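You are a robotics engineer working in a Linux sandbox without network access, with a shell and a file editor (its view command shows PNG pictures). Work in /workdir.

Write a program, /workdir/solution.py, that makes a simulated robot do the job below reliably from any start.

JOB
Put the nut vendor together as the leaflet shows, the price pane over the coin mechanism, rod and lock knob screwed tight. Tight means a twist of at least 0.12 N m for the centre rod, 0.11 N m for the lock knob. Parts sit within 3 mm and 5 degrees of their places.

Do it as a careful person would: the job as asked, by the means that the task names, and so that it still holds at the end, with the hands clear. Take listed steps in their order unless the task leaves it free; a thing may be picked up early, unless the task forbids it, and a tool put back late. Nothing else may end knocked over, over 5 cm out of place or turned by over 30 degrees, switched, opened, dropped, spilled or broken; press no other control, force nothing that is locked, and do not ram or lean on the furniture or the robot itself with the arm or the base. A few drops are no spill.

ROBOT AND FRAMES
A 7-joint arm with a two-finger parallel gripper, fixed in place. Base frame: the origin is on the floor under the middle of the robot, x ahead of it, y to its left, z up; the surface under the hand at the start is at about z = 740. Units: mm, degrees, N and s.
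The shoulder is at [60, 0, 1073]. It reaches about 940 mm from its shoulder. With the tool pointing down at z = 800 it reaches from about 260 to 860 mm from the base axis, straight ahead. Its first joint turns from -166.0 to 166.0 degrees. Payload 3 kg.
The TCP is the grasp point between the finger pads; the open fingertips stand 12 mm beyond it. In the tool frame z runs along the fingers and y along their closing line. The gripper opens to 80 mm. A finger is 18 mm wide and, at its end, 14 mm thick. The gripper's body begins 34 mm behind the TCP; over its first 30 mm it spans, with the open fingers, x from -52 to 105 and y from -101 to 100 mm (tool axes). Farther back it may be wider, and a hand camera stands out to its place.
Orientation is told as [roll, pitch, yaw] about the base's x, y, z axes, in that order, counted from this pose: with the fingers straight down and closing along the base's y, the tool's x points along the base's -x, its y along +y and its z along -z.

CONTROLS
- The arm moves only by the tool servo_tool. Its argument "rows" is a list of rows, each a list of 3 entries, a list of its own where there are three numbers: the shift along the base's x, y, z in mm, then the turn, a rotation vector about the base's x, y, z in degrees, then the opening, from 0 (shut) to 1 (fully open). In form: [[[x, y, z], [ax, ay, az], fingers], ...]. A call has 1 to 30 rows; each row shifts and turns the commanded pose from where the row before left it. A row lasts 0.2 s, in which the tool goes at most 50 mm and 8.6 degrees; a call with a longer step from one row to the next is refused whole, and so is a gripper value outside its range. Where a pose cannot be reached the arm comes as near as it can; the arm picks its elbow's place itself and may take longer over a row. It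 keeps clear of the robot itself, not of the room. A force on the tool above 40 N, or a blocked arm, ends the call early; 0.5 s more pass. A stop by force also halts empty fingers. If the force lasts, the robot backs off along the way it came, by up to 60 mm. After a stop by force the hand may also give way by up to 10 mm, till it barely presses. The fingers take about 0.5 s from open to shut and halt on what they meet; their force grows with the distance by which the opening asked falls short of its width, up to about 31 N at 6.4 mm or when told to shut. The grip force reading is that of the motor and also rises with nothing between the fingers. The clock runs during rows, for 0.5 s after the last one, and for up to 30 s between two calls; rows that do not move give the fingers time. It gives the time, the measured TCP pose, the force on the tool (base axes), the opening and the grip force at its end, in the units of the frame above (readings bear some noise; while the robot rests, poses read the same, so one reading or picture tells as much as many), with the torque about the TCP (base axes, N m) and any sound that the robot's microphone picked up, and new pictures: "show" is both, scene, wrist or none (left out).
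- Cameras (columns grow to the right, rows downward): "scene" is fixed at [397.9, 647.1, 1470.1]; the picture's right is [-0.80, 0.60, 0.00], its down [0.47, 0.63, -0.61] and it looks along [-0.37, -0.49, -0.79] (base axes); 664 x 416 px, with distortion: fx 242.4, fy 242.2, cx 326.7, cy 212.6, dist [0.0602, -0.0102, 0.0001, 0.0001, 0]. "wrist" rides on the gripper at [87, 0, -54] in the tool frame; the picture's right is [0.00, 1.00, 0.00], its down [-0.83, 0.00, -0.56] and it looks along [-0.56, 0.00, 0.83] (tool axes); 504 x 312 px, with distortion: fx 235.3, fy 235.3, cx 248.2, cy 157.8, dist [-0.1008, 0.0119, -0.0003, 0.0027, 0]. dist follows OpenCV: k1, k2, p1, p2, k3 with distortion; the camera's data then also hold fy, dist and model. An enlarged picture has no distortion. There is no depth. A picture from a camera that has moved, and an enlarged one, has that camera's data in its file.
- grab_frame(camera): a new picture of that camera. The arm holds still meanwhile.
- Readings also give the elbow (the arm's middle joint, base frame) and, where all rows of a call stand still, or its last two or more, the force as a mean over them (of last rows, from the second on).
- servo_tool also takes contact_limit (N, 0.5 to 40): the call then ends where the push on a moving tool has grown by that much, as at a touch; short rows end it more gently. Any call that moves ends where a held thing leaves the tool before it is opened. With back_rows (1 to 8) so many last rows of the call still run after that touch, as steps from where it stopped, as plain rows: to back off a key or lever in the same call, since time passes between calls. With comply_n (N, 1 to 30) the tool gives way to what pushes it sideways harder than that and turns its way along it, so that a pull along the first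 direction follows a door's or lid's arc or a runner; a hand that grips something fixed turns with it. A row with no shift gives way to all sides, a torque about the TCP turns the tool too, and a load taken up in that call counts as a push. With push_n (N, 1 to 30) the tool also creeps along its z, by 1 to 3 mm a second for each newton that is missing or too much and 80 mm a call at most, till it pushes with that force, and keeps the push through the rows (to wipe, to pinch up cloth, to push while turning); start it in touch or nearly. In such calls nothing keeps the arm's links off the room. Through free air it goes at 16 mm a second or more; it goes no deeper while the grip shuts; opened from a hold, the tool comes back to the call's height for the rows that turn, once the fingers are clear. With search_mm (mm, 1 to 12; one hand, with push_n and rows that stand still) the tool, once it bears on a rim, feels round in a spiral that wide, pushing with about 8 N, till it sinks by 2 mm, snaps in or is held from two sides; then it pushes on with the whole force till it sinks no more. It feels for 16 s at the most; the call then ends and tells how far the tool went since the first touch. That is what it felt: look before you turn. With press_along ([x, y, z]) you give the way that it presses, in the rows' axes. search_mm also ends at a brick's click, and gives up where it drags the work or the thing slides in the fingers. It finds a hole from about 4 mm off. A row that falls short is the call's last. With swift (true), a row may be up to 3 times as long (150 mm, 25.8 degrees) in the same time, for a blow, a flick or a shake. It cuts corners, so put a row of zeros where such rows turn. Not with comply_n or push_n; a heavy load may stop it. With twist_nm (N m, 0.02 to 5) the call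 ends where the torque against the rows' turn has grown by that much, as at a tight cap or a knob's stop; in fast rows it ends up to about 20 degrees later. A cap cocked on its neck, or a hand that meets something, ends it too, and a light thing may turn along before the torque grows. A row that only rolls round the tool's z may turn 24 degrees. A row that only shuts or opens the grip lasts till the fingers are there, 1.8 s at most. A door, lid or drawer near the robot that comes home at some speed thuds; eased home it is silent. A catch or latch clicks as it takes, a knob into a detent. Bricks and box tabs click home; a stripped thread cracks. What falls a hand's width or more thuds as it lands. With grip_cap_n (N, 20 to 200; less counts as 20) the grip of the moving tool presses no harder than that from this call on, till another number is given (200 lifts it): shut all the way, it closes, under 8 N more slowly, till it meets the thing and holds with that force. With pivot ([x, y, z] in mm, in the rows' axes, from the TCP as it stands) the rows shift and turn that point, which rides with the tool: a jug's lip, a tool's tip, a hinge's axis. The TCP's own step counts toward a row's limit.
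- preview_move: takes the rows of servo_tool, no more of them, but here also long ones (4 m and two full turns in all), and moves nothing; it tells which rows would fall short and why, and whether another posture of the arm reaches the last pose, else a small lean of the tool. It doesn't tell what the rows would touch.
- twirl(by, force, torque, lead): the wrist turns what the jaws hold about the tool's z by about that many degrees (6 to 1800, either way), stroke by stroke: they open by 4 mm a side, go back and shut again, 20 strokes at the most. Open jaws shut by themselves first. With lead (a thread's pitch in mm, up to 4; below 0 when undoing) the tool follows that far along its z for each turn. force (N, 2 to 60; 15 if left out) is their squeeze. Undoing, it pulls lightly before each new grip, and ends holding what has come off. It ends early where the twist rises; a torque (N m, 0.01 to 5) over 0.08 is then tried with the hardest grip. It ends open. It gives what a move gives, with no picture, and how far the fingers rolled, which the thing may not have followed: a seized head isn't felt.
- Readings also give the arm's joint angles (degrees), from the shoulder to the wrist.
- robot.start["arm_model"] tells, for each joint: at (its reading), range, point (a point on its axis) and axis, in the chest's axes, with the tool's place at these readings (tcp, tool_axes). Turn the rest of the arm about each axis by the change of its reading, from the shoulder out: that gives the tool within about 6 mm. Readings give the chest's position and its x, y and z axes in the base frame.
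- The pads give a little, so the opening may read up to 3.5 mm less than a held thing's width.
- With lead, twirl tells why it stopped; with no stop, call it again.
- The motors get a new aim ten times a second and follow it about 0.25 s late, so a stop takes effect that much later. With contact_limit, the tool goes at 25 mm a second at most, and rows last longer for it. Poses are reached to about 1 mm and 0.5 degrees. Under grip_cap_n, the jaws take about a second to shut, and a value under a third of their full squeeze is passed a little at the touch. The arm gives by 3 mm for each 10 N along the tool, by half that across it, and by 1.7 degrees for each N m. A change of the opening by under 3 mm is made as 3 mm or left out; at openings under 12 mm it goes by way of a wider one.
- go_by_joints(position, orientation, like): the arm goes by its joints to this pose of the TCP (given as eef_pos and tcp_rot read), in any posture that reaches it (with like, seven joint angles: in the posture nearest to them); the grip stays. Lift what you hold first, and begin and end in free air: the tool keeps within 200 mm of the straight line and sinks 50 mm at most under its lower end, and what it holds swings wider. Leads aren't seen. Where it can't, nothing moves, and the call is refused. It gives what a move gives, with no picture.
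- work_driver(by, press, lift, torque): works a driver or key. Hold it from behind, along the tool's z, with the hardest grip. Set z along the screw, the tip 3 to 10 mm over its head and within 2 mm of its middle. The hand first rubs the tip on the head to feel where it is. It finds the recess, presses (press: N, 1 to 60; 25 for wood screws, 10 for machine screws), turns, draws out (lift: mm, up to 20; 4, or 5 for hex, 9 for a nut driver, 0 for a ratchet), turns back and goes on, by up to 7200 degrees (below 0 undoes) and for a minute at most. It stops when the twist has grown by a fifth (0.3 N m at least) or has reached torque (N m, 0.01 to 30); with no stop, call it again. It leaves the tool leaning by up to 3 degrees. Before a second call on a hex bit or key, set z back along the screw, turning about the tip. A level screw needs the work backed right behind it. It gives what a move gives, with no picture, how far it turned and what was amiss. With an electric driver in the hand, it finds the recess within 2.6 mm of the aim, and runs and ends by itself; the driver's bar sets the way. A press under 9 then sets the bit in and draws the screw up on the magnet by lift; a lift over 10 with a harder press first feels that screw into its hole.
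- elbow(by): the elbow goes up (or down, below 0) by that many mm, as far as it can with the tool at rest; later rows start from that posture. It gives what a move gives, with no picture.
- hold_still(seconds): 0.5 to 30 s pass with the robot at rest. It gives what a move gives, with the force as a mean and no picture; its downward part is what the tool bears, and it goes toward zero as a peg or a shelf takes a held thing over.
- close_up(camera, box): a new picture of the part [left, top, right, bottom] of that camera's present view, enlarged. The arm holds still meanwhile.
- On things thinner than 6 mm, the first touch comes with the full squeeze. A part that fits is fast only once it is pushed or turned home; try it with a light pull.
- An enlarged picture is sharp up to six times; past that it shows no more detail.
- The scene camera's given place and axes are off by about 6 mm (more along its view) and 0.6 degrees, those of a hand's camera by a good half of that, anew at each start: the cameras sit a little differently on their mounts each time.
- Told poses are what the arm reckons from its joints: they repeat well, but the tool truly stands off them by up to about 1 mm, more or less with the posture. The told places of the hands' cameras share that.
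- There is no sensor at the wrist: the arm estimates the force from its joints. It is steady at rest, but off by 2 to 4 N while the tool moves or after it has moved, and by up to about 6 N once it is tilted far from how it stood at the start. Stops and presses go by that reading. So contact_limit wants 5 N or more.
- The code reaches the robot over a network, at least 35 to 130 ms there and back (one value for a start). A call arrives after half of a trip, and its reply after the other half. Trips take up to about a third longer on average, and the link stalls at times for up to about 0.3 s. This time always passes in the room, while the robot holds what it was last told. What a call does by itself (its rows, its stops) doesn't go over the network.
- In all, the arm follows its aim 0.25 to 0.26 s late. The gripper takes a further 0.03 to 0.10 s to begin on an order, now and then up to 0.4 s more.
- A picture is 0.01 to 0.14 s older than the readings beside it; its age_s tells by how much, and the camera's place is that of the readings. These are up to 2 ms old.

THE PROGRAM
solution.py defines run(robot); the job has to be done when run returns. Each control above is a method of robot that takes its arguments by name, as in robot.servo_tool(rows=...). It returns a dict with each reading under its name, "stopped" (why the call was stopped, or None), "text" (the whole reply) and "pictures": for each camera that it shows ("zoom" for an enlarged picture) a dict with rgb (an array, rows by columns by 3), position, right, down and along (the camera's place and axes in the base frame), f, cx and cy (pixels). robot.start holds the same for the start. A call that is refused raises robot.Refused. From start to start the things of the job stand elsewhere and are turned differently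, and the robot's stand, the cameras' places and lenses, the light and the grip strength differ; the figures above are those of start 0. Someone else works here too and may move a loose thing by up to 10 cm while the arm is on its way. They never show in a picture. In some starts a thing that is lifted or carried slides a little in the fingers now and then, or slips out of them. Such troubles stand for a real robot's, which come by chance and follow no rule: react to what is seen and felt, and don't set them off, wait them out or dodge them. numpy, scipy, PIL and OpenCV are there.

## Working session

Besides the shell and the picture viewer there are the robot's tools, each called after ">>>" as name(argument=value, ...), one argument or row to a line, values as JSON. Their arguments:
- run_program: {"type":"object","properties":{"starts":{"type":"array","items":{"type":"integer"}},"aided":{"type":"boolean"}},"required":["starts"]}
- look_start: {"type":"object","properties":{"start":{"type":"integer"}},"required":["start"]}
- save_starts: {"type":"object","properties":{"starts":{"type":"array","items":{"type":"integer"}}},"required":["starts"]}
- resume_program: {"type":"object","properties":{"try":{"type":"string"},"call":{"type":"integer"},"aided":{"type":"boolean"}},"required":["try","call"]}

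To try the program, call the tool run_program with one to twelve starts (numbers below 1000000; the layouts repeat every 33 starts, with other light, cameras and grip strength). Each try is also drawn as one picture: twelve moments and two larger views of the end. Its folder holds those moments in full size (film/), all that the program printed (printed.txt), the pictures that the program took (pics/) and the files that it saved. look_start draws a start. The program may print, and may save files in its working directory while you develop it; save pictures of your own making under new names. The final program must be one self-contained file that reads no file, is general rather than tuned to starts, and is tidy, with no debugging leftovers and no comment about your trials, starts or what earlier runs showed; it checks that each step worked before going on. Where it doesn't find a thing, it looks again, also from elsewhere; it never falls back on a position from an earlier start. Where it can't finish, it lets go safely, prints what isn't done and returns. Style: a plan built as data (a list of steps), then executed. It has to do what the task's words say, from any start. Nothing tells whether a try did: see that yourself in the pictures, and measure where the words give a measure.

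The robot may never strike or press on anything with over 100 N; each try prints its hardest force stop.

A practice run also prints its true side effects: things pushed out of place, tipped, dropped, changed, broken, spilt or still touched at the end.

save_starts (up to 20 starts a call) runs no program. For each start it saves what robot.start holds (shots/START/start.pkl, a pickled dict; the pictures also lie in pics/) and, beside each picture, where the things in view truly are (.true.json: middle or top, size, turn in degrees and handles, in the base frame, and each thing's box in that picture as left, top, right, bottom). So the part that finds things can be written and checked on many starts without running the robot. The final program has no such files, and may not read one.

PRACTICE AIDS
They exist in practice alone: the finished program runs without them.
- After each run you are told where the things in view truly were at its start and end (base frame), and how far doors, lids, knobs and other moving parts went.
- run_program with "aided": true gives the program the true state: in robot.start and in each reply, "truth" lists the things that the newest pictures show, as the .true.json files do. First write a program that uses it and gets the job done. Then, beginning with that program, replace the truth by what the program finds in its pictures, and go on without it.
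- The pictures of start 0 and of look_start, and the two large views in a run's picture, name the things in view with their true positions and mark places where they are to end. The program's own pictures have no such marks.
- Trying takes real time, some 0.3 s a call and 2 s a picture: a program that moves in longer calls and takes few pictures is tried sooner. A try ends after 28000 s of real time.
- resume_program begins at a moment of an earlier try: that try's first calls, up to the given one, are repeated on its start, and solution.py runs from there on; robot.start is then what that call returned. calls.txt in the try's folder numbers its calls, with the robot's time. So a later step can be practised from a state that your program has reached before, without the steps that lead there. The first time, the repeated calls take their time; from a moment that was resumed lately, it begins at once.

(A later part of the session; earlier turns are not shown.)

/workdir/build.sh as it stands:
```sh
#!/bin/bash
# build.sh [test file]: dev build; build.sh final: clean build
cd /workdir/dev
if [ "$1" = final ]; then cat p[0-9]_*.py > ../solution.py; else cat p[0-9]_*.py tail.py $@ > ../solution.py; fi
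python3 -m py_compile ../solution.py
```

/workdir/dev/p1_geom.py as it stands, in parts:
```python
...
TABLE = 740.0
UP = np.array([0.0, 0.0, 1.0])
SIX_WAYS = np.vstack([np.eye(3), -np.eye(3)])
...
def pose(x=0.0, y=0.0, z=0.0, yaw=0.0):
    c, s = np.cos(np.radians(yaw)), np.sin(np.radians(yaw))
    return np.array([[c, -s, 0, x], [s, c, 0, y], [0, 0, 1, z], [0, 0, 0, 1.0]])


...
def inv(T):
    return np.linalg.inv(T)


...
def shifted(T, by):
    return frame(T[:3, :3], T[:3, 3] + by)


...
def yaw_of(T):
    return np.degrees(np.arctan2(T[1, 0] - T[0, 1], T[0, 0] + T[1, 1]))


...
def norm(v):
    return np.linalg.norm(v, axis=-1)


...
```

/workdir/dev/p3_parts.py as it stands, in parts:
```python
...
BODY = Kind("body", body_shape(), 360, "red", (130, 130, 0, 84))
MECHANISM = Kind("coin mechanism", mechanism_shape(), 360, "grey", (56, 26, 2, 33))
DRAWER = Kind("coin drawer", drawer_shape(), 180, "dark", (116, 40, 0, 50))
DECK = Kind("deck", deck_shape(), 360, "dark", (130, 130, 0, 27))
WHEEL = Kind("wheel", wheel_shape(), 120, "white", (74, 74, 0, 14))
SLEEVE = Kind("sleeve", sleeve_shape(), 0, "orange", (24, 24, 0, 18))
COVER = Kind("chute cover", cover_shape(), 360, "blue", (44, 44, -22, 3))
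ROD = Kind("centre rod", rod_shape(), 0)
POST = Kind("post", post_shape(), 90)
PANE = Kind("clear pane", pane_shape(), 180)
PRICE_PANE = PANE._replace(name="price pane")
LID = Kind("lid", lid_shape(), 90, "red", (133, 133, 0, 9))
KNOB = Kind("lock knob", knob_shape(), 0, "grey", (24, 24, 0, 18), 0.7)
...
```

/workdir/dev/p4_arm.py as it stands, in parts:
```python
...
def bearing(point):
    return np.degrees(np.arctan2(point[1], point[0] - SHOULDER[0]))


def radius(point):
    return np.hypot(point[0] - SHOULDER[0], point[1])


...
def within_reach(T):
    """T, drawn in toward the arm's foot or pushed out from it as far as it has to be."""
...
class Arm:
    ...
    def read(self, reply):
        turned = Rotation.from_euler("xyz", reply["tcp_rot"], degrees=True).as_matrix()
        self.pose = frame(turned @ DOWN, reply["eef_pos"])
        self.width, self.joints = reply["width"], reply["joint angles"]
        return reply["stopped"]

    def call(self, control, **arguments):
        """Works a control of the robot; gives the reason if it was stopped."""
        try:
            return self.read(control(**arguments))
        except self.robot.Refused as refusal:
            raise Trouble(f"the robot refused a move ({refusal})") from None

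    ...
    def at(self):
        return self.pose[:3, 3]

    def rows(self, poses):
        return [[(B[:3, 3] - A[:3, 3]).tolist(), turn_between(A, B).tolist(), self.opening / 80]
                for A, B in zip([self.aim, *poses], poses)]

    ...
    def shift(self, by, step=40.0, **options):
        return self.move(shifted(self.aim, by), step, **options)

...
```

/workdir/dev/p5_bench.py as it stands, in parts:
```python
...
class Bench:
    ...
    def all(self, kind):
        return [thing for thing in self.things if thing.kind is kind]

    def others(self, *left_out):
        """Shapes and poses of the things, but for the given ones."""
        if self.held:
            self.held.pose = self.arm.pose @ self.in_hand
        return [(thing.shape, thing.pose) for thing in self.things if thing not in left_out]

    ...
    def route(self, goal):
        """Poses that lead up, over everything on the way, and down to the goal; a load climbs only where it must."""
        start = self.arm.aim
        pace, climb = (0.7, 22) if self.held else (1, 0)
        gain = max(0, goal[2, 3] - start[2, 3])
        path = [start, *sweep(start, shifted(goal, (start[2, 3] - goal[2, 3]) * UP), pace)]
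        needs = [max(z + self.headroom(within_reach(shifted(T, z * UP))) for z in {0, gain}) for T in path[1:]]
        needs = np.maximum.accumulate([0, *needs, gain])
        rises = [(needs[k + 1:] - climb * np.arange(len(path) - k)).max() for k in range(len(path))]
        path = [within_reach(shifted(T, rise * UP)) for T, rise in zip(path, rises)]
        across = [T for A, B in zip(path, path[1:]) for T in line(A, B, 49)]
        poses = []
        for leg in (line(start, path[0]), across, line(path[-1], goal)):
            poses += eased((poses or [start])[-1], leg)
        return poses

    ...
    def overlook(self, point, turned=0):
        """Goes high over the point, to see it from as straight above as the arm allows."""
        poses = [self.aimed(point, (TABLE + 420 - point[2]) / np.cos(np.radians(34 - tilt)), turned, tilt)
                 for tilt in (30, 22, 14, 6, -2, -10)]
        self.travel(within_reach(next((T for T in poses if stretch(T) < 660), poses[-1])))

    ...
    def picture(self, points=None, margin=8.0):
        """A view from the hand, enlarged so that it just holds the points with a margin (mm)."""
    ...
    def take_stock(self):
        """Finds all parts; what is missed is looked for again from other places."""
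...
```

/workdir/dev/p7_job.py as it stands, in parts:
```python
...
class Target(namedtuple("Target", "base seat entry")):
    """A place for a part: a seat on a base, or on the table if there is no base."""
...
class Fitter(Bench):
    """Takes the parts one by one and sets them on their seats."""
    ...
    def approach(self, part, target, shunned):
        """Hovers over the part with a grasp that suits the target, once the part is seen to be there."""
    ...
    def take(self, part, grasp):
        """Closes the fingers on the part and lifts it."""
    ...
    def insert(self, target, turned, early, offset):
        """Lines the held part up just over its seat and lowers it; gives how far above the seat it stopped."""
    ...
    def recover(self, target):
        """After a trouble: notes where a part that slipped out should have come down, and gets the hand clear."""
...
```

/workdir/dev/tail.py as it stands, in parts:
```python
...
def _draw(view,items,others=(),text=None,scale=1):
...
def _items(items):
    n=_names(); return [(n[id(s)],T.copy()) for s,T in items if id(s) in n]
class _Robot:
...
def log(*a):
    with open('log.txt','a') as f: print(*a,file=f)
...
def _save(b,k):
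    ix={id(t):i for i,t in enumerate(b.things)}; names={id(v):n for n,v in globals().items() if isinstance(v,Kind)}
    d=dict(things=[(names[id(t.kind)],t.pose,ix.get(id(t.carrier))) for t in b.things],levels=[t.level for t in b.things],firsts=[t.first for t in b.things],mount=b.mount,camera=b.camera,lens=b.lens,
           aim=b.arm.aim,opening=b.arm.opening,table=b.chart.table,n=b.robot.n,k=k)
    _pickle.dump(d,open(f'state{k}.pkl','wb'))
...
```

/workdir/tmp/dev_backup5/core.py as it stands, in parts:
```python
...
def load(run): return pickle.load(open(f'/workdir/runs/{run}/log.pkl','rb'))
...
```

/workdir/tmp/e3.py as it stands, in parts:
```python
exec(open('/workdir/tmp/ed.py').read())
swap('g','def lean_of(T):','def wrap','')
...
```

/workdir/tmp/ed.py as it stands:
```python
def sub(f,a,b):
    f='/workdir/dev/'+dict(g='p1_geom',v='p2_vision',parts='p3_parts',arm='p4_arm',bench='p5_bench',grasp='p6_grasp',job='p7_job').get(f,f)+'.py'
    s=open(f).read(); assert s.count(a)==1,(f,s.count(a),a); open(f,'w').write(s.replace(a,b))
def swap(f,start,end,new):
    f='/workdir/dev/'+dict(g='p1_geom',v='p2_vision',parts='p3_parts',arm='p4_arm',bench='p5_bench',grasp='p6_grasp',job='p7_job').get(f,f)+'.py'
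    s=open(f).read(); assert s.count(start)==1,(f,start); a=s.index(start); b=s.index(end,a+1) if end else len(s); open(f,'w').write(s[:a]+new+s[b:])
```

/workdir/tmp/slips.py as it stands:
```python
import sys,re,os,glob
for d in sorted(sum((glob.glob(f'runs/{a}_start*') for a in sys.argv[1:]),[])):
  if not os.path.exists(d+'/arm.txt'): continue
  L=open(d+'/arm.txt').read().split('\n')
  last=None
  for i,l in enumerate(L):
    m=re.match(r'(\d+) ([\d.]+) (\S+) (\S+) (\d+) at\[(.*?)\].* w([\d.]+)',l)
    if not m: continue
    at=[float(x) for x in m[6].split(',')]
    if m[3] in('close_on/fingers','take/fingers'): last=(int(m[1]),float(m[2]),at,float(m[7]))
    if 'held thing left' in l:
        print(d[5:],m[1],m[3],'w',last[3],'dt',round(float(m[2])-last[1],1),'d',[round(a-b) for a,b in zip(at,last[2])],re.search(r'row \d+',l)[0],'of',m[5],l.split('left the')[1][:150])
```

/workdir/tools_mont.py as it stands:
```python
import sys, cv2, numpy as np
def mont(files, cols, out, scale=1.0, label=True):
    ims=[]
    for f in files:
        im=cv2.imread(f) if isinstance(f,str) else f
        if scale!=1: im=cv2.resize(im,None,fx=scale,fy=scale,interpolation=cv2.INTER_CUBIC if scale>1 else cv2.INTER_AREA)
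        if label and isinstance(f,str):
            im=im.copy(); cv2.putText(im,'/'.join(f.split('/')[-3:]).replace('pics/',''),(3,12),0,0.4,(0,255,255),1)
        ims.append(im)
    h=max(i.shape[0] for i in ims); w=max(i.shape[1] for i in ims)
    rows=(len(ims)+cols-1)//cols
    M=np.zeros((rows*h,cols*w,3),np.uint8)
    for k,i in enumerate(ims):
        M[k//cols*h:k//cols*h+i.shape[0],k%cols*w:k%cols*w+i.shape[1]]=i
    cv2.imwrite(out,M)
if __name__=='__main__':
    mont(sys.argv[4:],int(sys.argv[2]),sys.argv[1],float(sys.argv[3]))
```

```bash
cd /workdir; awk '/#395 stop/,/STEP 10/' runs/039_start10/log.txt | cut -c1-150 | grep -v "recheck DECK\|mouth POST" | head -120
```

```text
   #395 stop: stopped in row 4: the held thing left the tool; the commanded pose is 
TROUBLE the arm was stopped on its way (stopped in row 4: the held thing left the tool; the commanded pose is now the measured one)
  #401 dip_to True 50
    402 recheck PANE_RACK 0.97/722 at [772.  269.2 740.4] 88.8 d [ 0.18 -0.01  0.38] [ 0.1  0.1 -0.1]
  #402 approach cost 16.1 at(0, 0, 89) tilt -16 skew 0 tw 68>103 st 639 early 0
  #405 take width 2.4 F[ 0.7  0.5 -1.5]
    end 407 1.1
    end 408 -1.2
    408 inhand PANE 0.21/67 at [632.6 369.  958.2] 134.6 d [-1.94  1.11 -0.93] [0.7 0.7 0. ]
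    end 410 1.2
    end 411 -1.2
    411 inhand PANE 0.16/67 at [643.4 379.6 957.8] 134.6 d [0.06 0.22 0.03] [0. 0. 0.]
  #416 mouth [-0.11  0.1 ] -0.18
  #421 land [ 0.07 -0.08 -0.17  0.2  -0.21 -0.07]
  #423 insert left -0.8 off(0, 0) F[-0.8  0.5  5. ]
    427 sits PANE 0.79/221 at [603.7 337.5 846.1] 134.8 d [-0.08  1.05  0.71] [ 0.7 -0.2 -0.2]
    427 sits PANE 0.81/214 at [603.3 337.9 848.5] 134.8 d [-0.46  1.44  0.08] [ 0.9  0.  -0.1]
    427 sits PANE 0.81/220 at [604.2 337.  849.2] 134.9 d [ 0.45  0.53 -2.25] [ 1.3  0.4 -0.1]
    427 sits PANE 0.77/226 at [604.2 337.1 852.4] 135.0 d [ 0.47  0.56 -2.99] [ 1.4  0.4 -0. ]
  #427 sits True
    429 recheck PANE_RACK 0.97/802 at [771.7 269.5 740.4] 88.8 d [-0.3   0.29  0.41] [0. 0. 0.]
  #429 approach cost 6.1 at(0, 0, 89) tilt 0 skew 0 tw 69>19 st 691 early 0
  #432 take width 2.4 F[-0.6 -0.4  0.1]
    end 434 0.8
    end 435 1.2
    435 inhand PANE 0.31/78 at [634.2 227.4 959.8] 45.0 d [-0.5   0.35  0.79] [ 0.1 -0.1  0. ]
    end 437 0.5
    end 438 -1.3
    438 inhand PANE 0.44/82 at [646.  217.5 956.9] 45.0 d [ 0.29  0.85 -3.54] [ 0.4 -0.4  0. ]
    end 440 1.9
    end 441 -3.3
    441 inhand PANE 0.24/82 at [658.7 209.1 953.7] 45.0 d [ 1.94  1.8  -2.61] [ 1.1 -1.1 -0. ]
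    end 443 2.1
    end 444 -6.0
    444 inhand PANE 0.37/82 at [673.9 195.7 949.6] 45.0 d [ 1.29  1.15 -4.12] [ 0.9 -0.9  0. ]
  #449 mouth [0.13 0.  ] -0.15
  #450 land [-0.09 -0.12  0.25  0.13 -0.13  0.1 ]
   #451 stop: stopped in row 10: the force on the tool changed by as much as was ask
   #452 stop: stopped in row 3: the force on the tool changed by as much as was aske
  #452 insert JAM left 79.4 off(0, 0) F[-0.1  0.   1.5]
    end 455 -2.9
    end 456 -8.1
    456 inhand PANE 0.63/90 at [630.8 222.5 955.6] 44.6 d [-3.97 -3.54 -4.39] [-1.6  1.6 -0. ]
    end 458 -1.7
    end 459 0.6
    459 inhand PANE 0.38/84 at [640.2 211.2 969. ] 44.6 d [-1.19 -1.35 13.89] [-1.6  1.7 -0. ]
    end 461 -3.3
    end 462 0.3
    462 inhand PANE 0.31/86 at [650.4 199.  968.8] 44.6 d [-1.06 -1.33 -0.53] [-0.6  0.6 -0. ]
    end 464 -1.6
    end 465 -4.2
    465 inhand PANE 0.15/88 at [666.2 187.2 961.9] 44.6 d [ 2.32  2.64 -6.64] [ 1.7 -1.7  0. ]
  #470 mouth [ 0.46 -0.06] -0.10
  #471 land [ 0.02 -0.18 -0.1  -0.12 -0.02  0.04]
   #472 stop: stopped in row 9: the force on the tool changed by as much as was aske
   #473 stop: stopped in row 3: the force on the tool changed by as much as was aske
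  #473 insert JAM left 81.7 off(0, 0) F[-0.8  2.3  0.2]
    end 476 -6.5
    end 477 -6.3
    477 inhand PANE 0.69/86 at [631.3 224.4 955.8] 45.1 d [-3.29 -3.57 -3.98] [-1.5  1.5  0. ]
    end 479 -6.5
    end 480 5.5
    480 inhand PANE 0.19/78 at [639.  210.5 972. ] 45.2 d [-2.56 -3.23 16.91] [-2.1  2.1  0. ]
    end 482 -6.5
    end 483 -3.3
    483 inhand PANE 0.26/86 at [651.6 201.9 960.7] 45.2 d [  1.8    2.3  -12.04] [ 1.5 -1.4 -0. ]
    end 485 -5.2
    end 486 -5.8
    486 inhand PANE 0.23/88 at [666.8 189.3 955.9] 45.2 d [ 1.7   1.88 -3.98] [ 1.1 -1.1 -0. ]
  #491 mouth [ 0.39 -0.14] -0.11
  #496 land [-0.31 -0.05 -0.42 -0.01  0.15 -0.  ]
   #497 stop: stopped in row 9: the force on the tool changed by as much as was aske
   #498 stop: stopped in row 3: the force on the tool changed by as much as was aske
  #498 insert JAM left 82.7 off(0.8, 0) F[1.3 0.9 1.2]
    end 501 -10.0
    end 502 -1.6
    502 inhand PANE 0.26/84 at [629.4 223.  965.6] 44.7 d [-5.59 -4.53  6.3 ] [-2.7  2.7 -0. ]
    end 504 -9.8
    end 505 -3.5
    505 inhand PANE 0.14/84 at [640.7 212.6 963.1] 44.7 d [ 0.73  0.57 -2.85] [ 0.4 -0.4  0. ]
    end 507 -8.7
    end 508 1.0
    508 inhand PANE 0.23/82 at [651.1 201.  968.7] 44.7 d [ 0.04 -0.65  6.56] [-0.4  0.4 -0. ]
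    end 510 -8.5
    end 511 -0.7
    511 inhand PANE 0.18/85 at [665.4 188.2 967. ] 44.7 d [ 0.37  0.78 -2.34] [ 0.3 -0.3  0. ]
  #516 mouth [-0.25 -0.16] -0.24
  #520 land [ 0.1   0.13 -0.33 -0.01 -0.14 -0.01]
   #522 stop: stopped in row 6: the force on the tool changed by as much as was aske
   #523 stop: stopped in row 3: the force on the tool changed by as much as was aske
  #523 insert JAM left 3.2 off(-0.8, 0) F[ 0.4 -0.6  2.3]
    527 sits PANE 0.78/218 at [603.4 260.5 845.5] 44.6 d [0.26 0.61 0.47] [ 0.7  0.  -0.3]
    527 sits PANE 0.92/236 at [600.9 260.1 846.7] 44.6 d [-2.31  0.23 -1.32] [ 0.1  1.9 -0.4]
    527 sits PANE 0.89/242 at [601.9 261.  849.9] 44.5 d [-1.27  1.16 -1.08] [ 1.1  0.9 -0.4]
    527 sits PANE 0.84/248 at [602.3 261.3 853.4] 44.5 d [-0.9   1.45 -1.62] [ 1.2  0.8 -0.5]
  #527 sits True
    529 recheck PANE_RACK 1.00/802 at [771.7 269.2 740.7] 88.7 d [-0.05 -0.28  0.69] [ 0.1  0.  -0.1]
  #529 approach cost 11.8 at(0, 0, 89) tilt -16 skew 0 tw 69>9 st 707 early 0
  #532 take width 2.4 F[ 1.4  1.1 -1.7]
    end 534 2.3
    end 535 0.0
    535 inhand PANE 0.23/71 at [495.4 371.5 960.6] 45.1 d [1.18 2.45 1.46] [ 0.9 -0.9 -0. ]
    end 537 0.9
    end 538 0.5
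    538 inhand PANE 0.12/66 at [483.7 380.7 961.1] 45.1 d [-1.34 -1.35 -0.01] [-0.7  0.6  0. ]
    end 540 1.1
    end 541 -3.1
    541 inhand PANE 0.19/72 at [474.3 392.5 957. ] 45.1 d [ 1.44  1.59 -3.43] [ 0.8 -0.8 -0. ]
    end 543 1.1
    end 544 -5.8
    544 inhand PANE 0.35/78 at [461.3 407.8 954.3] 45.0 d [ 1.15  1.02 -2.74] [ 0.6 -0.6 -0. ]
  #549 mouth [0.22 0.21] -0.11
  #553 land [-0.19 -0.2  -0.08 -0.28  0.28 -0.18]
  #555 insert left -2.4 off(0, 0) F[2.7 0.2 3.1]
    559 sits PANE 0.80/184 at [527.3 335.9 845.7] 44.6 d [ 1.12 -0.84  0.82] [-0.4 -0.1 -0. ]
    559 sits PANE 0.79/184 at [528.  336.7 848.3] 44.6 d [ 1.86 -0.13  0.37] [ 0.6 -1.1 -0. ]
    559 sits PANE 0.76/195 at [527.1 335.7 849.1] 44.6 d [ 0.9  -1.08 -1.77] [ 0.2 -0.7  0. ]
    559 sits PANE 0.78/169 at [527.5 335.9 855. ] 45.1 d [ 1.37 -0.85  0.09] [-0.5 -0.4  0.4]
  #559 sits True
STEP 10 lid after call 559 clock 991 real 1397
```

```bash
cd /workdir && python3 tools_mont.py tmp/m.png 4 0.8 runs/039_start10/dbg/04{34,35,37,38,40,41,43,44}_end.jpg runs/039_start10/dbg/05{34,35,37,38,40,41,43,44}_end.jpg
```

```text
(no output)
```

View /workdir/tmp/m.png

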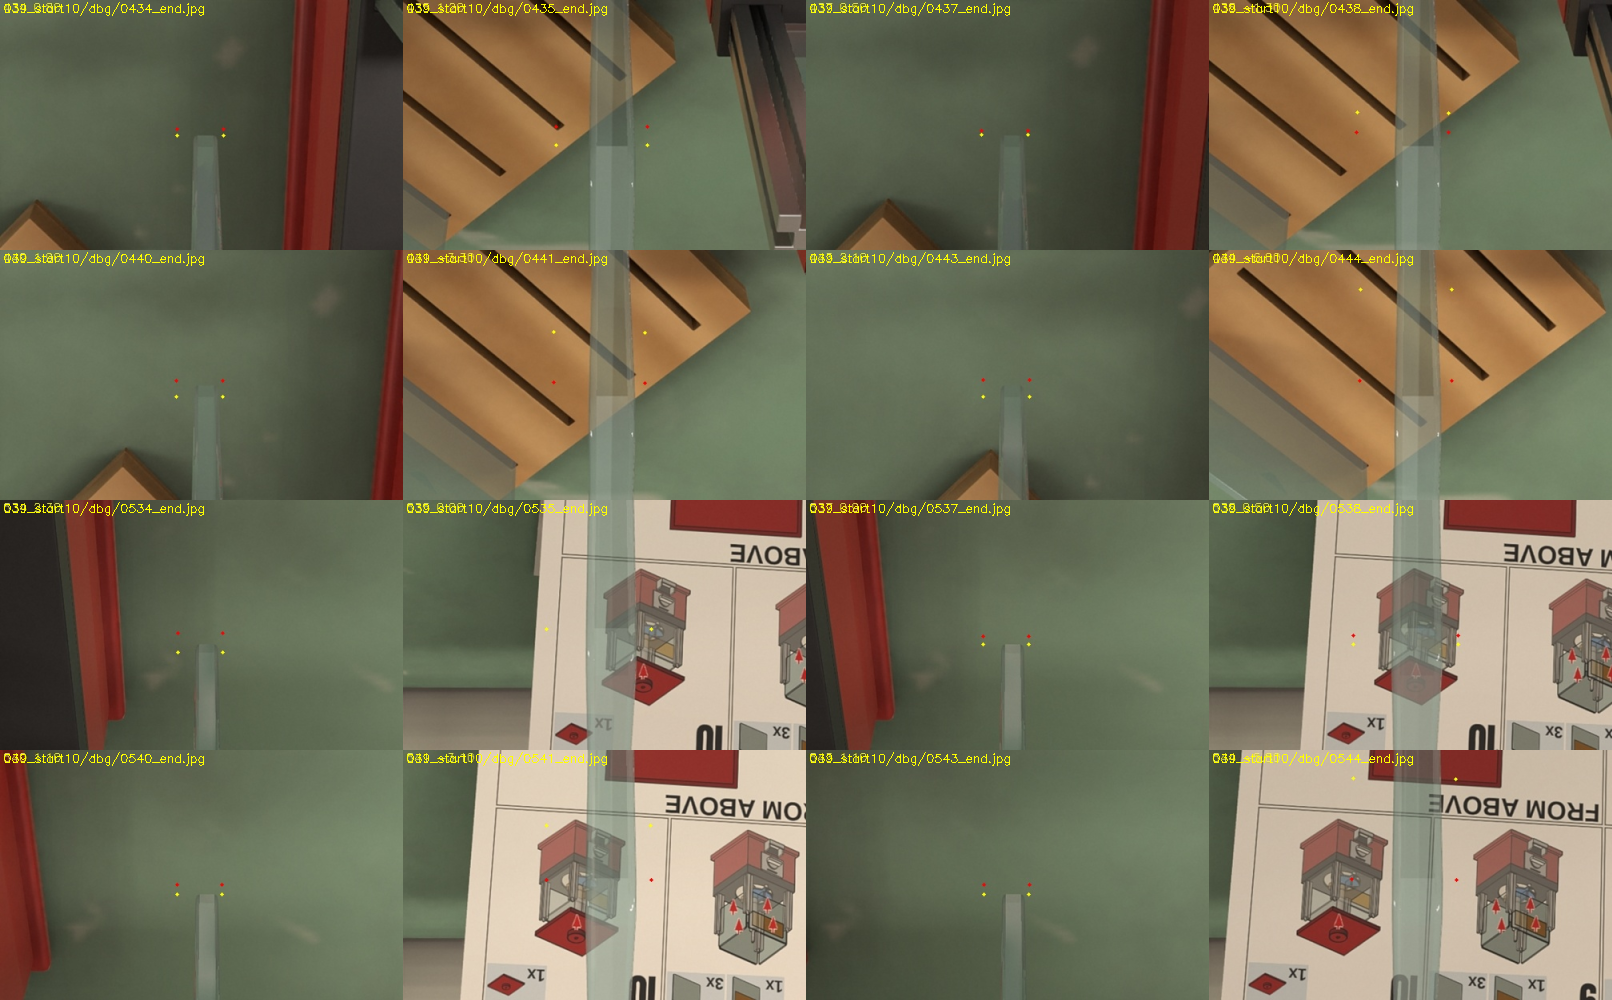

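```bash
cd /workdir && python3 - <<'E'
exec(open('/workdir/tmp/ed.py').read())
sub('bench','''        """Poses that lead up, over everything on the way, and down to the goal; a load climbs only where it must."""
        start = self.arm.aim
        pace, climb = (0.7, 22) if self.held else (1, 0)
''','''        """Poses that lead up, over everything on the way, and down to the goal; a squat load is kept low."""
        start = self.arm.aim
        pace = 0.7 if self.held else 1
        climb = 22 if self.held and self.held.shape.high[2] < 80 else 0
''')
E
cat > dev/t_drop.py <<'E'
def _drop(b,part,rng,dist=None,zs=None):
    "practice only: lets go of a part on its way to the vendor"
    B=b.all(BODY)[0]; z={POST:215,ROD:200,PANE:220,PRICE_PANE:220,KNOB:250,SLEEVE:150,MECHANISM:110,COVER:150,WHEEL:150,DRAWER:110,LID:250,DECK:150}[part.kind]
    g=b.approach(part,Target(None,part.pose,1),[])
    if not g: return False
    b.take(part,g); a=b.arm
    d=B.pose[:3,3]-part.pose[:3,3]; T=shifted(part.pose,d*(1,1,0)); T[2,3]=TABLE+z
    goal=within_reach(pose(*T[:3,3],yaw_of(T)+bearing(T[:3,3])-bearing(part.pose[:3,3]))@inv(b.in_hand)); poses=b.route(goal)
    s=25+np.cumsum(norm(np.diff([a.aim[:3,3]]+[p[:3,3] for p in poses],axis=0))); dist=dist or rng.uniform(70,330)
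    k=min(int(np.searchsorted(s,dist)),len(poses)-3,26); rows=a.rows(poses[:k+3])
    for r in rows[k:]: r[2]=(g.grip.width+6)/80
    a.call(b.robot.servo_tool,rows=rows); a.aim=a.pose; a.opening=g.grip.width+6
    log('DROP',part.kind.name,'after',round(s[k]),'moved',(poses[k][:3,3]-(b.home.pose@g.tool)[:3,3]).round())
    return poses[k]@b.in_hand
def run(robot):
    b=Fitter(_Robot(robot)); b.take_stock(); rng=np.random.default_rng(int(robot.start['pictures']['wrist']['f']*1000)); _save(b,0); out=[]
    near=lambda k: sorted(b.all(k),key=lambda t:radius(t.middle))
    todo=[*near(PRICE_PANE),*near(PANE),*near(ROD),*near(POST)[:3],*near(KNOB),*near(SLEEVE)[:2],*near(MECHANISM),*near(COVER),*near(WHEEL)]
    for part in todo:
        try:
            T=_drop(b,part,rng)
            if T is False: continue
        except Trouble as e:
            if not b.held: b.recover(None); continue
            T=b.arm.pose@b.in_hand
        b.held=None; b.things.remove(part); b.arm.shift(max(0,TABLE+330-b.arm.at[2])*UP*0.5)
        rec=dict(kind=part.kind.name,at=T,home=b.home.pose,views=[],others=_items(b.others()),mount=b.mount)
        for turned in (0,70):
            b.overlook(np.r_[T[:2,3],TABLE],turned); v=b.picture(); rec['views'].append((b.robot.last,b.arm.pose,b.arm.width))
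            p=np.r_[T[:2,3],TABLE+20]+110*SIX_WAYS[[0,1,3,4]]; v=b.picture(p); rec['views'].append((b.robot.last,b.arm.pose,b.arm.width))
            if not turned: cv2.imwrite(f'drop{len(out):02d}.jpg',_draw(v,[],(),f"{part.kind.name} {(T[:3,3]-b.home.pose[:3,3]).round()}"))
        out.append(rec); _pickle.dump(out,open('drops.pkl','wb'))
E
./build.sh t_drop.py
```

```text
(no output)
```

>>> run_program(
  starts=[0,2,5,6,8,9,12,14],
  aided=true,
)

```text
start 0: the program ran to its end; ended at 454 s after 260 calls; force stops 0; side effects: none; picture: runs/040_start0/film.png
truly, at the start (base frame, mm): coin drawer middle [486.0, 70.0, 775.0], turned 26.0 degrees; coin mechanism middle [433.0, 140.0, 762.0], turned 10.0 degrees; hopper deck middle [479.0, 472.0, 761.0], turned 42.0 degrees; portion wheel middle [345.0, 214.0, 752.0], turned 84.0 degrees; portion sleeve middle [262.0, 326.0, 750.0], turned 3.0 degrees; portion sleeve middle [184.0, 451.0, 750.0], turned 163.0 degrees; portion sleeve middle [439.0, 605.0, 750.0], turned -40.0 degrees; chute cover middle [307.0, 405.0, 750.0], turned -18.0 degrees; corner post middle [755.0, -18.0, 800.0], turned -76.0 degrees; corner post middle [769.0, -72.0, 800.0], turned -76.0 degrees; corner post middle [804.0, -6.0, 800.0], turned -76.0 degrees; corner post middle [817.0, -60.0, 800.0], turned -76.0 degrees; clear pane middle [792.0, 310.0, 791.0], turned -25.0 degrees; clear pane middle [777.0, 278.0, 791.0], turned -25.0 degrees; clear pane middle [762.0, 245.0, 791.0], turned -25.0 degrees; price pane middle [746.0, 212.0, 791.0], turned -25.0 degrees
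truly, at the end (base frame, mm): coin drawer middle [486.0, 70.0, 775.0], turned 26.0 degrees; coin mechanism middle [430.0, 192.0, 759.0], turned 7.0 degrees; hopper deck middle [479.0, 472.0, 761.0], turned 42.0 degrees; portion wheel middle [458.0, 250.0, 837.0], turned 78.0 degrees; portion sleeve middle [315.0, 305.0, 750.0], turned -116.0 degrees; portion sleeve middle [456.0, 320.0, 752.0], turned -176.0 degrees; portion sleeve middle [439.0, 605.0, 750.0], turned -40.0 degrees; chute cover middle [509.0, 260.0, 762.0], turned 132.0 degrees; corner post middle [756.0, -18.0, 800.0], turned -76.0 degrees; corner post middle [756.0, -35.0, 815.0], turned -73.0 degrees; corner post middle [858.0, -34.0, 747.0], turned -170.0 degrees; corner post middle [817.0, -60.0, 800.0], turned -76.0 degrees; clear pane middle [637.0, 317.0, 749.0], turned -44.0 degrees; clear pane middle [651.0, 352.0, 741.0], turned -57.0 degrees; clear pane middle [760.0, 240.0, 791.0], turned -25.0 degrees; price pane middle [749.0, 212.0, 791.0], turned -25.0 degrees

start 2: the program ran to its end; ended at 402 s after 235 calls; force stops 0; side effects: none; picture: runs/040_start2/film.png
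truly, at the start (base frame, mm): coin drawer middle [844.0, 381.0, 775.0], turned -62.0 degrees; coin mechanism middle [641.0, -45.0, 762.0], turned -2.0 degrees; hopper deck middle [501.0, 476.0, 761.0], turned -144.0 degrees; portion wheel middle [326.0, 302.0, 752.0], turned 50.0 degrees; portion sleeve middle [348.0, 465.0, 750.0], turned -132.0 degrees; portion sleeve middle [163.0, 446.0, 750.0], turned -113.0 degrees; portion sleeve middle [150.0, 560.0, 750.0], turned -8.0 degrees; chute cover middle [264.0, 409.0, 750.0], turned 56.0 degrees; corner post middle [791.0, 0.0, 800.0], turned -26.0 degrees; corner post middle [841.0, -24.0, 800.0], turned -26.0 degrees; corner post middle [812.0, 45.0, 800.0], turned -26.0 degrees; corner post middle [863.0, 21.0, 800.0], turned -26.0 degrees; clear pane middle [734.0, 184.0, 791.0], turned -43.0 degrees; clear pane middle [710.0, 157.0, 791.0], turned -43.0 degrees; clear pane middle [685.0, 131.0, 791.0], turned -43.0 degrees; price pane middle [660.0, 105.0, 791.0], turned -43.0 degrees
truly, at the end (base frame, mm): coin drawer middle [844.0, 381.0, 775.0], turned -62.0 degrees; coin mechanism middle [620.0, 68.0, 765.0], turned 24.0 degrees; hopper deck middle [501.0, 476.0, 761.0], turned -144.0 degrees; portion wheel middle [361.0, 325.0, 752.0], turned 52.0 degrees; portion sleeve middle [422.0, 188.0, 750.0], turned 69.0 degrees; portion sleeve middle [318.0, 384.0, 752.0], turned 91.0 degrees; portion sleeve middle [150.0, 560.0, 750.0], turned -8.0 degrees; chute cover middle [453.0, 404.0, 750.0], turned 38.0 degrees; corner post middle [791.0, 0.0, 800.0], turned -26.0 degrees; corner post middle [823.0, 12.0, 815.0], turned -23.0 degrees; corner post middle [771.0, 69.0, 767.0], turned 65.0 degrees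; corner post middle [863.0, 21.0, 800.0], turned -26.0 degrees; clear pane middle [733.0, 183.0, 791.0], turned -43.0 degrees; clear pane middle [685.0, 173.0, 795.0], turned 47.0 degrees; clear pane middle [681.0, 127.0, 791.0], turned -43.0 degrees; price pane middle [583.0, 47.0, 741.0], turned -71.0 degrees
TROUBLE the fingers did not close on the clear pane

start 5: the program ran to its end; ended at 423 s after 256 calls; force stops 0; side effects: none; picture: runs/040_start5/film.png
truly, at the start (base frame, mm): coin drawer middle [738.0, -199.0, 775.0], turned 87.0 degrees; coin mechanism middle [348.0, -289.0, 762.0], turned 126.0 degrees; hopper deck middle [498.0, 288.0, 761.0], turned -155.0 degrees; portion wheel middle [328.0, -58.0, 752.0], turned 31.0 degrees; portion sleeve middle [445.0, 487.0, 750.0], turned -147.0 degrees; portion sleeve middle [435.0, 579.0, 750.0], turned 82.0 degrees; portion sleeve middle [296.0, 627.0, 750.0], turned -165.0 degrees; chute cover middle [348.0, 412.0, 750.0], turned 25.0 degrees; corner post middle [505.0, -225.0, 800.0], turned -93.0 degrees; corner post middle [502.0, -281.0, 800.0], turned -93.0 degrees; corner post middle [555.0, -228.0, 800.0], turned -93.0 degrees; corner post middle [552.0, -284.0, 800.0], turned -93.0 degrees; clear pane middle [593.0, -70.0, 791.0], turned -95.0 degrees; clear pane middle [557.0, -67.0, 791.0], turned -95.0 degrees; clear pane middle [521.0, -64.0, 791.0], turned -95.0 degrees; price pane middle [486.0, -61.0, 791.0], turned -95.0 degrees
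truly, at the end (base frame, mm): coin drawer middle [738.0, -199.0, 775.0], turned 87.0 degrees; coin mechanism middle [298.0, -257.0, 759.0], turned 138.0 degrees; hopper deck middle [498.0, 288.0, 761.0], turned -155.0 degrees; portion wheel middle [367.0, -85.0, 752.0], turned -75.0 degrees; portion sleeve middle [484.0, 381.0, 750.0], turned -157.0 degrees; portion sleeve middle [435.0, 579.0, 750.0], turned 82.0 degrees; portion sleeve middle [426.0, 421.0, 752.0], turned -147.0 degrees; chute cover middle [430.0, 214.0, 750.0], turned -9.0 degrees; corner post middle [455.0, -223.0, 767.0], turned -94.0 degrees; corner post middle [524.0, -142.0, 763.0], turned -95.0 degrees; corner post middle [555.0, -221.0, 800.0], turned -93.0 degrees; corner post middle [552.0, -284.0, 800.0], turned -93.0 degrees; clear pane middle [530.0, -32.0, 809.0], turned -5.0 degrees; clear pane middle [528.0, -9.0, 809.0], turned -6.0 degrees; clear pane middle [517.0, -61.0, 791.0], turned -95.0 degrees; price pane middle [437.0, -54.0, 754.0], turned -95.0 degrees

start 6: the program ran to its end; ended at 477 s after 277 calls; force stops 0; side effects: none; picture: runs/040_start6/film.png
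truly, at the start (base frame, mm): coin drawer middle [431.0, -363.0, 775.0], turned -55.0 degrees; coin mechanism middle [319.0, -450.0, 762.0], turned -32.0 degrees; hopper deck middle [591.0, 53.0, 761.0], turned 179.0 degrees; portion wheel middle [303.0, -227.0, 752.0], turned 6.0 degrees; portion sleeve middle [437.0, 14.0, 750.0], turned -106.0 degrees; portion sleeve middle [392.0, 124.0, 750.0], turned 16.0 degrees; portion sleeve middle [404.0, 200.0, 750.0], turned 123.0 degrees; chute cover middle [278.0, 322.0, 750.0], turned 171.0 degrees; corner post middle [510.0, -493.0, 800.0], turned -92.0 degrees; corner post middle [508.0, -549.0, 800.0], turned -92.0 degrees; corner post middle [560.0, -495.0, 800.0], turned -92.0 degrees; corner post middle [558.0, -551.0, 800.0], turned -92.0 degrees; clear pane middle [668.0, -332.0, 791.0], turned -96.0 degrees; clear pane middle [632.0, -328.0, 791.0], turned -96.0 degrees; clear pane middle [596.0, -325.0, 791.0], turned -96.0 degrees; price pane middle [560.0, -321.0, 791.0], turned -96.0 degrees
truly, at the end (base frame, mm): coin drawer middle [431.0, -363.0, 775.0], turned -55.0 degrees; coin mechanism middle [278.0, -472.0, 756.0], turned -28.0 degrees; hopper deck middle [591.0, 53.0, 761.0], turned 179.0 degrees; portion wheel middle [411.0, -179.0, 837.0], turned 21.0 degrees; portion sleeve middle [461.0, -103.0, 762.0], turned -124.0 degrees; portion sleeve middle [425.0, 32.0, 750.0], turned 13.0 degrees; portion sleeve middle [404.0, 200.0, 750.0], turned 123.0 degrees; chute cover middle [453.0, 65.0, 750.0], turned 141.0 degrees; corner post middle [509.0, -494.0, 800.0], turned -92.0 degrees; corner post middle [501.0, -556.0, 801.0], turned -91.0 degrees; corner post middle [560.0, -420.0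, 795.0], turned -87.0 degrees; corner post middle [558.0, -551.0, 800.0], turned -92.0 degrees; clear pane middle [584.0, -205.0, 753.0], turned -115.0 degrees; clear pane middle [514.0, -258.0, 759.0], turned -170.0 degrees; clear pane middle [597.0, -325.0, 791.0], turned -96.0 degrees; price pane middle [506.0, -317.0, 753.0], turned -96.0 degrees

start 8: the program ran to its end; ended at 433 s after 258 calls; force stops 0; side effects: vd wheel on the floor; picture: runs/040_start8/film.png
truly, at the start (base frame, mm): coin drawer middle [590.0, -28.0, 775.0], turned -116.0 degrees; coin mechanism middle [616.0, -138.0, 762.0], turned -135.0 degrees; hopper deck middle [489.0, 410.0, 761.0], turned -155.0 degrees; portion wheel middle [424.0, 60.0, 752.0], turned 153.0 degrees; portion sleeve middle [401.0, 319.0, 750.0], turned -132.0 degrees; portion sleeve middle [419.0, 558.0, 750.0], turned 114.0 degrees; portion sleeve middle [369.0, 198.0, 750.0], turned 7.0 degrees; chute cover middle [310.0, 281.0, 750.0], turned 134.0 degrees; corner post middle [744.0, -86.0, 800.0], turned -27.0 degrees; corner post middle [794.0, -111.0, 800.0], turned -27.0 degrees; corner post middle [767.0, -41.0, 800.0], turned -27.0 degrees; corner post middle [817.0, -67.0, 800.0], turned -27.0 degrees; clear pane middle [799.0, 187.0, 791.0], turned -44.0 degrees; clear pane middle [774.0, 161.0, 791.0], turned -44.0 degrees; clear pane middle [748.0, 135.0, 791.0], turned -44.0 degrees; price pane middle [723.0, 109.0, 791.0], turned -44.0 degrees
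truly, at the end (base frame, mm): coin drawer middle [590.0, -28.0, 775.0], turned -116.0 degrees; coin mechanism middle [612.0, -124.0, 759.0], turned -130.0 degrees; hopper deck middle [488.0, 410.0, 761.0], turned -156.0 degrees; portion sleeve middle [524.0, 249.0, 764.0], turned 176.0 degrees; portion sleeve middle [419.0, 558.0, 750.0], turned 114.0 degrees; portion sleeve middle [338.0, 403.0, 752.0], turned 91.0 degrees; chute cover middle [372.0, 254.0, 750.0], turned -141.0 degrees; corner post middle [745.0, -86.0, 800.0], turned -27.0 degrees; corner post middle [794.0, -111.0, 800.0], turned -28.0 degrees; corner post middle [659.0, 45.0, 747.0], turned -129.0 degrees; corner post middle [817.0, -67.0, 800.0], turned -27.0 degrees; clear pane middle [534.0, 293.0, 789.0], turned 61.0 degrees; clear pane middle [666.0, 240.0, 741.0], turned -59.0 degrees; clear pane middle [747.0, 136.0, 792.0], turned -44.0 degrees; price pane middle [719.0, 106.0, 791.0], turned -44.0 degrees; vendor lid middle [280.0, 486.0, 751.0], turned 177.0 degrees

start 9: the program ran to its end; ended at 431 s after 259 calls; force stops 0; side effects: vd cup0 on the floor; picture: runs/040_start9/film.png
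truly, at the start (base frame, mm): coin drawer middle [627.0, 26.0, 775.0], turned 21.0 degrees; coin mechanism middle [490.0, 99.0, 762.0], turned 9.0 degrees; hopper deck middle [258.0, 646.0, 761.0], turned -147.0 degrees; portion wheel middle [154.0, 524.0, 752.0], turned 116.0 degrees; portion sleeve middle [79.0, 479.0, 750.0], turned 111.0 degrees; portion sleeve middle [-9.0, 564.0, 750.0], turned -41.0 degrees; portion sleeve middle [-53.0, 680.0, 750.0], turned 164.0 degrees; chute cover middle [-46.0, 826.0, 750.0], turned -36.0 degrees; corner post middle [693.0, 357.0, 800.0], turned -58.0 degrees; corner post middle [722.0, 309.0, 800.0], turned -58.0 degrees; corner post middle [735.0, 383.0, 800.0], turned -58.0 degrees; corner post middle [765.0, 335.0, 800.0], turned -58.0 degrees; clear pane middle [568.0, 421.0, 791.0], turned -47.0 degrees; clear pane middle [541.0, 397.0, 791.0], turned -47.0 degrees; clear pane middle [515.0, 372.0, 791.0], turned -47.0 degrees; price pane middle [488.0, 348.0, 791.0], turned -47.0 degrees
truly, at the end (base frame, mm): coin drawer middle [627.0, 26.0, 775.0], turned 21.0 degrees; coin mechanism middle [492.0, 140.0, 762.0], turned 24.0 degrees; hopper deck middle [258.0, 646.0, 761.0], turned -147.0 degrees; portion wheel middle [190.0, 537.0, 752.0], turned -49.0 degrees; portion sleeve middle [-1248.0, 179.0, 12.0], turned 16.0 degrees; portion sleeve middle [12.0, 633.0, 750.0], turned -66.0 degrees; portion sleeve middle [-53.0, 680.0, 750.0], turned 164.0 degrees; chute cover middle [144.0, 697.0, 759.0], turned -48.0 degrees; corner post middle [686.0, 353.0, 800.0], turned -58.0 degrees; corner post middle [694.0, 334.0, 815.0], turned -56.0 degrees; corner post middle [797.0, 386.0, 747.0], turned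 128.0 degrees; corner post middle [765.0, 335.0, 800.0], turned -58.0 degrees; clear pane middle [470.0, 516.0, 751.0], turned 17.0 degrees; clear pane middle [481.0, 463.0, 754.0], turned 37.0 degrees; clear pane middle [500.0, 355.0, 799.0], turned -47.0 degrees; price pane middle [485.0, 344.0, 791.0], turned -47.0 degrees

start 12: the program ran to its end; ended at 461 s after 269 calls; force stops 0; side effects: none; picture: runs/040_start12/film.png
truly, at the start (base frame, mm): coin drawer middle [394.0, -662.0, 775.0], turned 170.0 degrees; coin mechanism middle [56.0, -827.0, 762.0], turned -161.0 degrees; hopper deck middle [516.0, -373.0, 761.0], turned 96.0 degrees; portion wheel middle [259.0, -148.0, 752.0], turned 164.0 degrees; portion sleeve middle [156.0, -257.0, 750.0], turned -119.0 degrees; portion sleeve middle [425.0, 19.0, 750.0], turned 2.0 degrees; portion sleeve middle [366.0, -19.0, 750.0], turned -57.0 degrees; chute cover middle [450.0, -117.0, 750.0], turned -57.0 degrees; corner post middle [55.0, -617.0, 800.0], turned -133.0 degrees; corner post middle [17.0, -658.0, 800.0], turned -133.0 degrees; corner post middle [92.0, -651.0, 800.0], turned -133.0 degrees; corner post middle [53.0, -692.0, 800.0], turned -133.0 degrees; clear pane middle [205.0, -560.0, 791.0], turned -129.0 degrees; clear pane middle [177.0, -537.0, 791.0], turned -129.0 degrees; clear pane middle [149.0, -514.0, 791.0], turned -129.0 degrees; price pane middle [121.0, -492.0, 791.0], turned -129.0 degrees
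truly, at the end (base frame, mm): coin drawer middle [394.0, -662.0, 775.0], turned 170.0 degrees; coin mechanism middle [92.0, -785.0, 759.0], turned 178.0 degrees; hopper deck middle [516.0, -373.0, 761.0], turned 96.0 degrees; portion wheel middle [239.0, -157.0, 733.0], turned -90.0 degrees; portion sleeve middle [195.0, -313.0, 750.0], turned -116.0 degrees; portion sleeve middle [425.0, 19.0, 750.0], turned 2.0 degrees; portion sleeve middle [350.0, -252.0, 750.0], turned -147.0 degrees; chute cover middle [347.0, -310.0, 750.0], turned -77.0 degrees; corner post middle [95.0, -584.0, 767.0], turned -146.0 degrees; corner post middle [-20.0, -624.0, 767.0], turned -133.0 degrees; corner post middle [103.0, -651.0, 767.0], turned -40.0 degrees; corner post middle [48.0, -697.0, 800.0], turned -133.0 degrees; clear pane middle [284.0, -421.0, 804.0], turned -64.0 degrees; clear pane middle [286.0, -419.0, 800.0], turned -54.0 degrees; clear pane middle [143.0, -513.0, 791.0], turned -129.0 degrees; price pane middle [81.0, -460.0, 754.0], turned -129.0 degrees

start 14: the program ran to its end; ended at 420 s after 251 calls; force stops 0; side effects: none; picture: runs/040_start14/film.png
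truly, at the start (base frame, mm): coin drawer middle [561.0, 97.0, 775.0], turned 129.0 degrees; coin mechanism middle [640.0, -74.0, 762.0], turned -145.0 degrees; hopper deck middle [427.0, 473.0, 761.0], turned -30.0 degrees; portion wheel middle [356.0, 215.0, 752.0], turned 47.0 degrees; portion sleeve middle [300.0, 367.0, 750.0], turned 42.0 degrees; portion sleeve middle [165.0, 439.0, 750.0], turned -39.0 degrees; portion sleeve middle [208.0, 506.0, 750.0], turned -55.0 degrees; chute cover middle [104.0, 627.0, 750.0], turned -111.0 degrees; corner post middle [717.0, 69.0, 800.0], turned -54.0 degrees; corner post middle [750.0, 24.0, 800.0], turned -54.0 degrees; corner post middle [757.0, 98.0, 800.0], turned -54.0 degrees; corner post middle [790.0, 53.0, 800.0], turned -54.0 degrees; clear pane middle [755.0, 277.0, 791.0], turned -55.0 degrees; clear pane middle [726.0, 256.0, 791.0], turned -55.0 degrees; clear pane middle [697.0, 236.0, 791.0], turned -55.0 degrees; price pane middle [667.0, 215.0, 791.0], turned -55.0 degrees
truly, at the end (base frame, mm): coin drawer middle [527.0, 50.0, 775.0], turned 179.0 degrees; coin mechanism middle [550.0, 141.0, 762.0], turned -119.0 degrees; hopper deck middle [427.0, 473.0, 761.0], turned -30.0 degrees; portion wheel middle [472.0, 289.0, 790.0], turned 166.0 degrees; portion sleeve middle [462.0, 319.0, 762.0], turned 23.0 degrees; portion sleeve middle [266.0, 425.0, 750.0], turned -51.0 degrees; portion sleeve middle [208.0, 506.0, 750.0], turned -55.0 degrees; chute cover middle [156.0, 613.0, 750.0], turned -116.0 degrees; corner post middle [665.0, 39.0, 767.0], turned -155.0 degrees; corner post middle [716.0, 86.0, 815.0], turned -48.0 degrees; corner post middle [756.0, 98.0, 800.0], turned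 -54.0 degrees; corner post middle [794.0, 47.0, 800.0], turned -54.0 degrees; clear pane middle [645.0, 357.0, 741.0], turned -85.0 degrees; clear pane middle [548.0, 355.0, 788.0], turned -135.0 degrees; clear pane middle [698.0, 236.0, 791.0], turned -55.0 degrees; price pane middle [669.0, 214.0, 791.0], turned -55.0 degrees
TROUBLE the fingers do not get down to the lock knob
```

```bash
cd /workdir; python3 - <<'E'
import cv2,glob,pickle,numpy as np,sys
sys.path.insert(0,'.')
from tools_mont import mont
for name,kinds in (('panes',('price pane','clear pane')),('long',('centre rod','post')),('small',('lock knob','sleeve','coin mechanism','chute cover','wheel'))):
    fs=[]
    for d in sorted(glob.glob('runs/040_start*')):
        for k,r in enumerate(pickle.load(open(d+'/drops.pkl','rb'))):
            if r['kind'] in kinds:
                im=cv2.imread(f'{d}/drop{k:02d}.jpg'); cv2.putText(im,f'{d[14:]}/{k}',(3,34),0,0.6,(255,255,255),2); fs.append(im)
    mont(fs,6 if len(fs)<37 else 7,f'tmp/{name}.png',0.6 if len(fs)<37 else 0.5); print(len(fs))
E
```

```text
31
32
46
```

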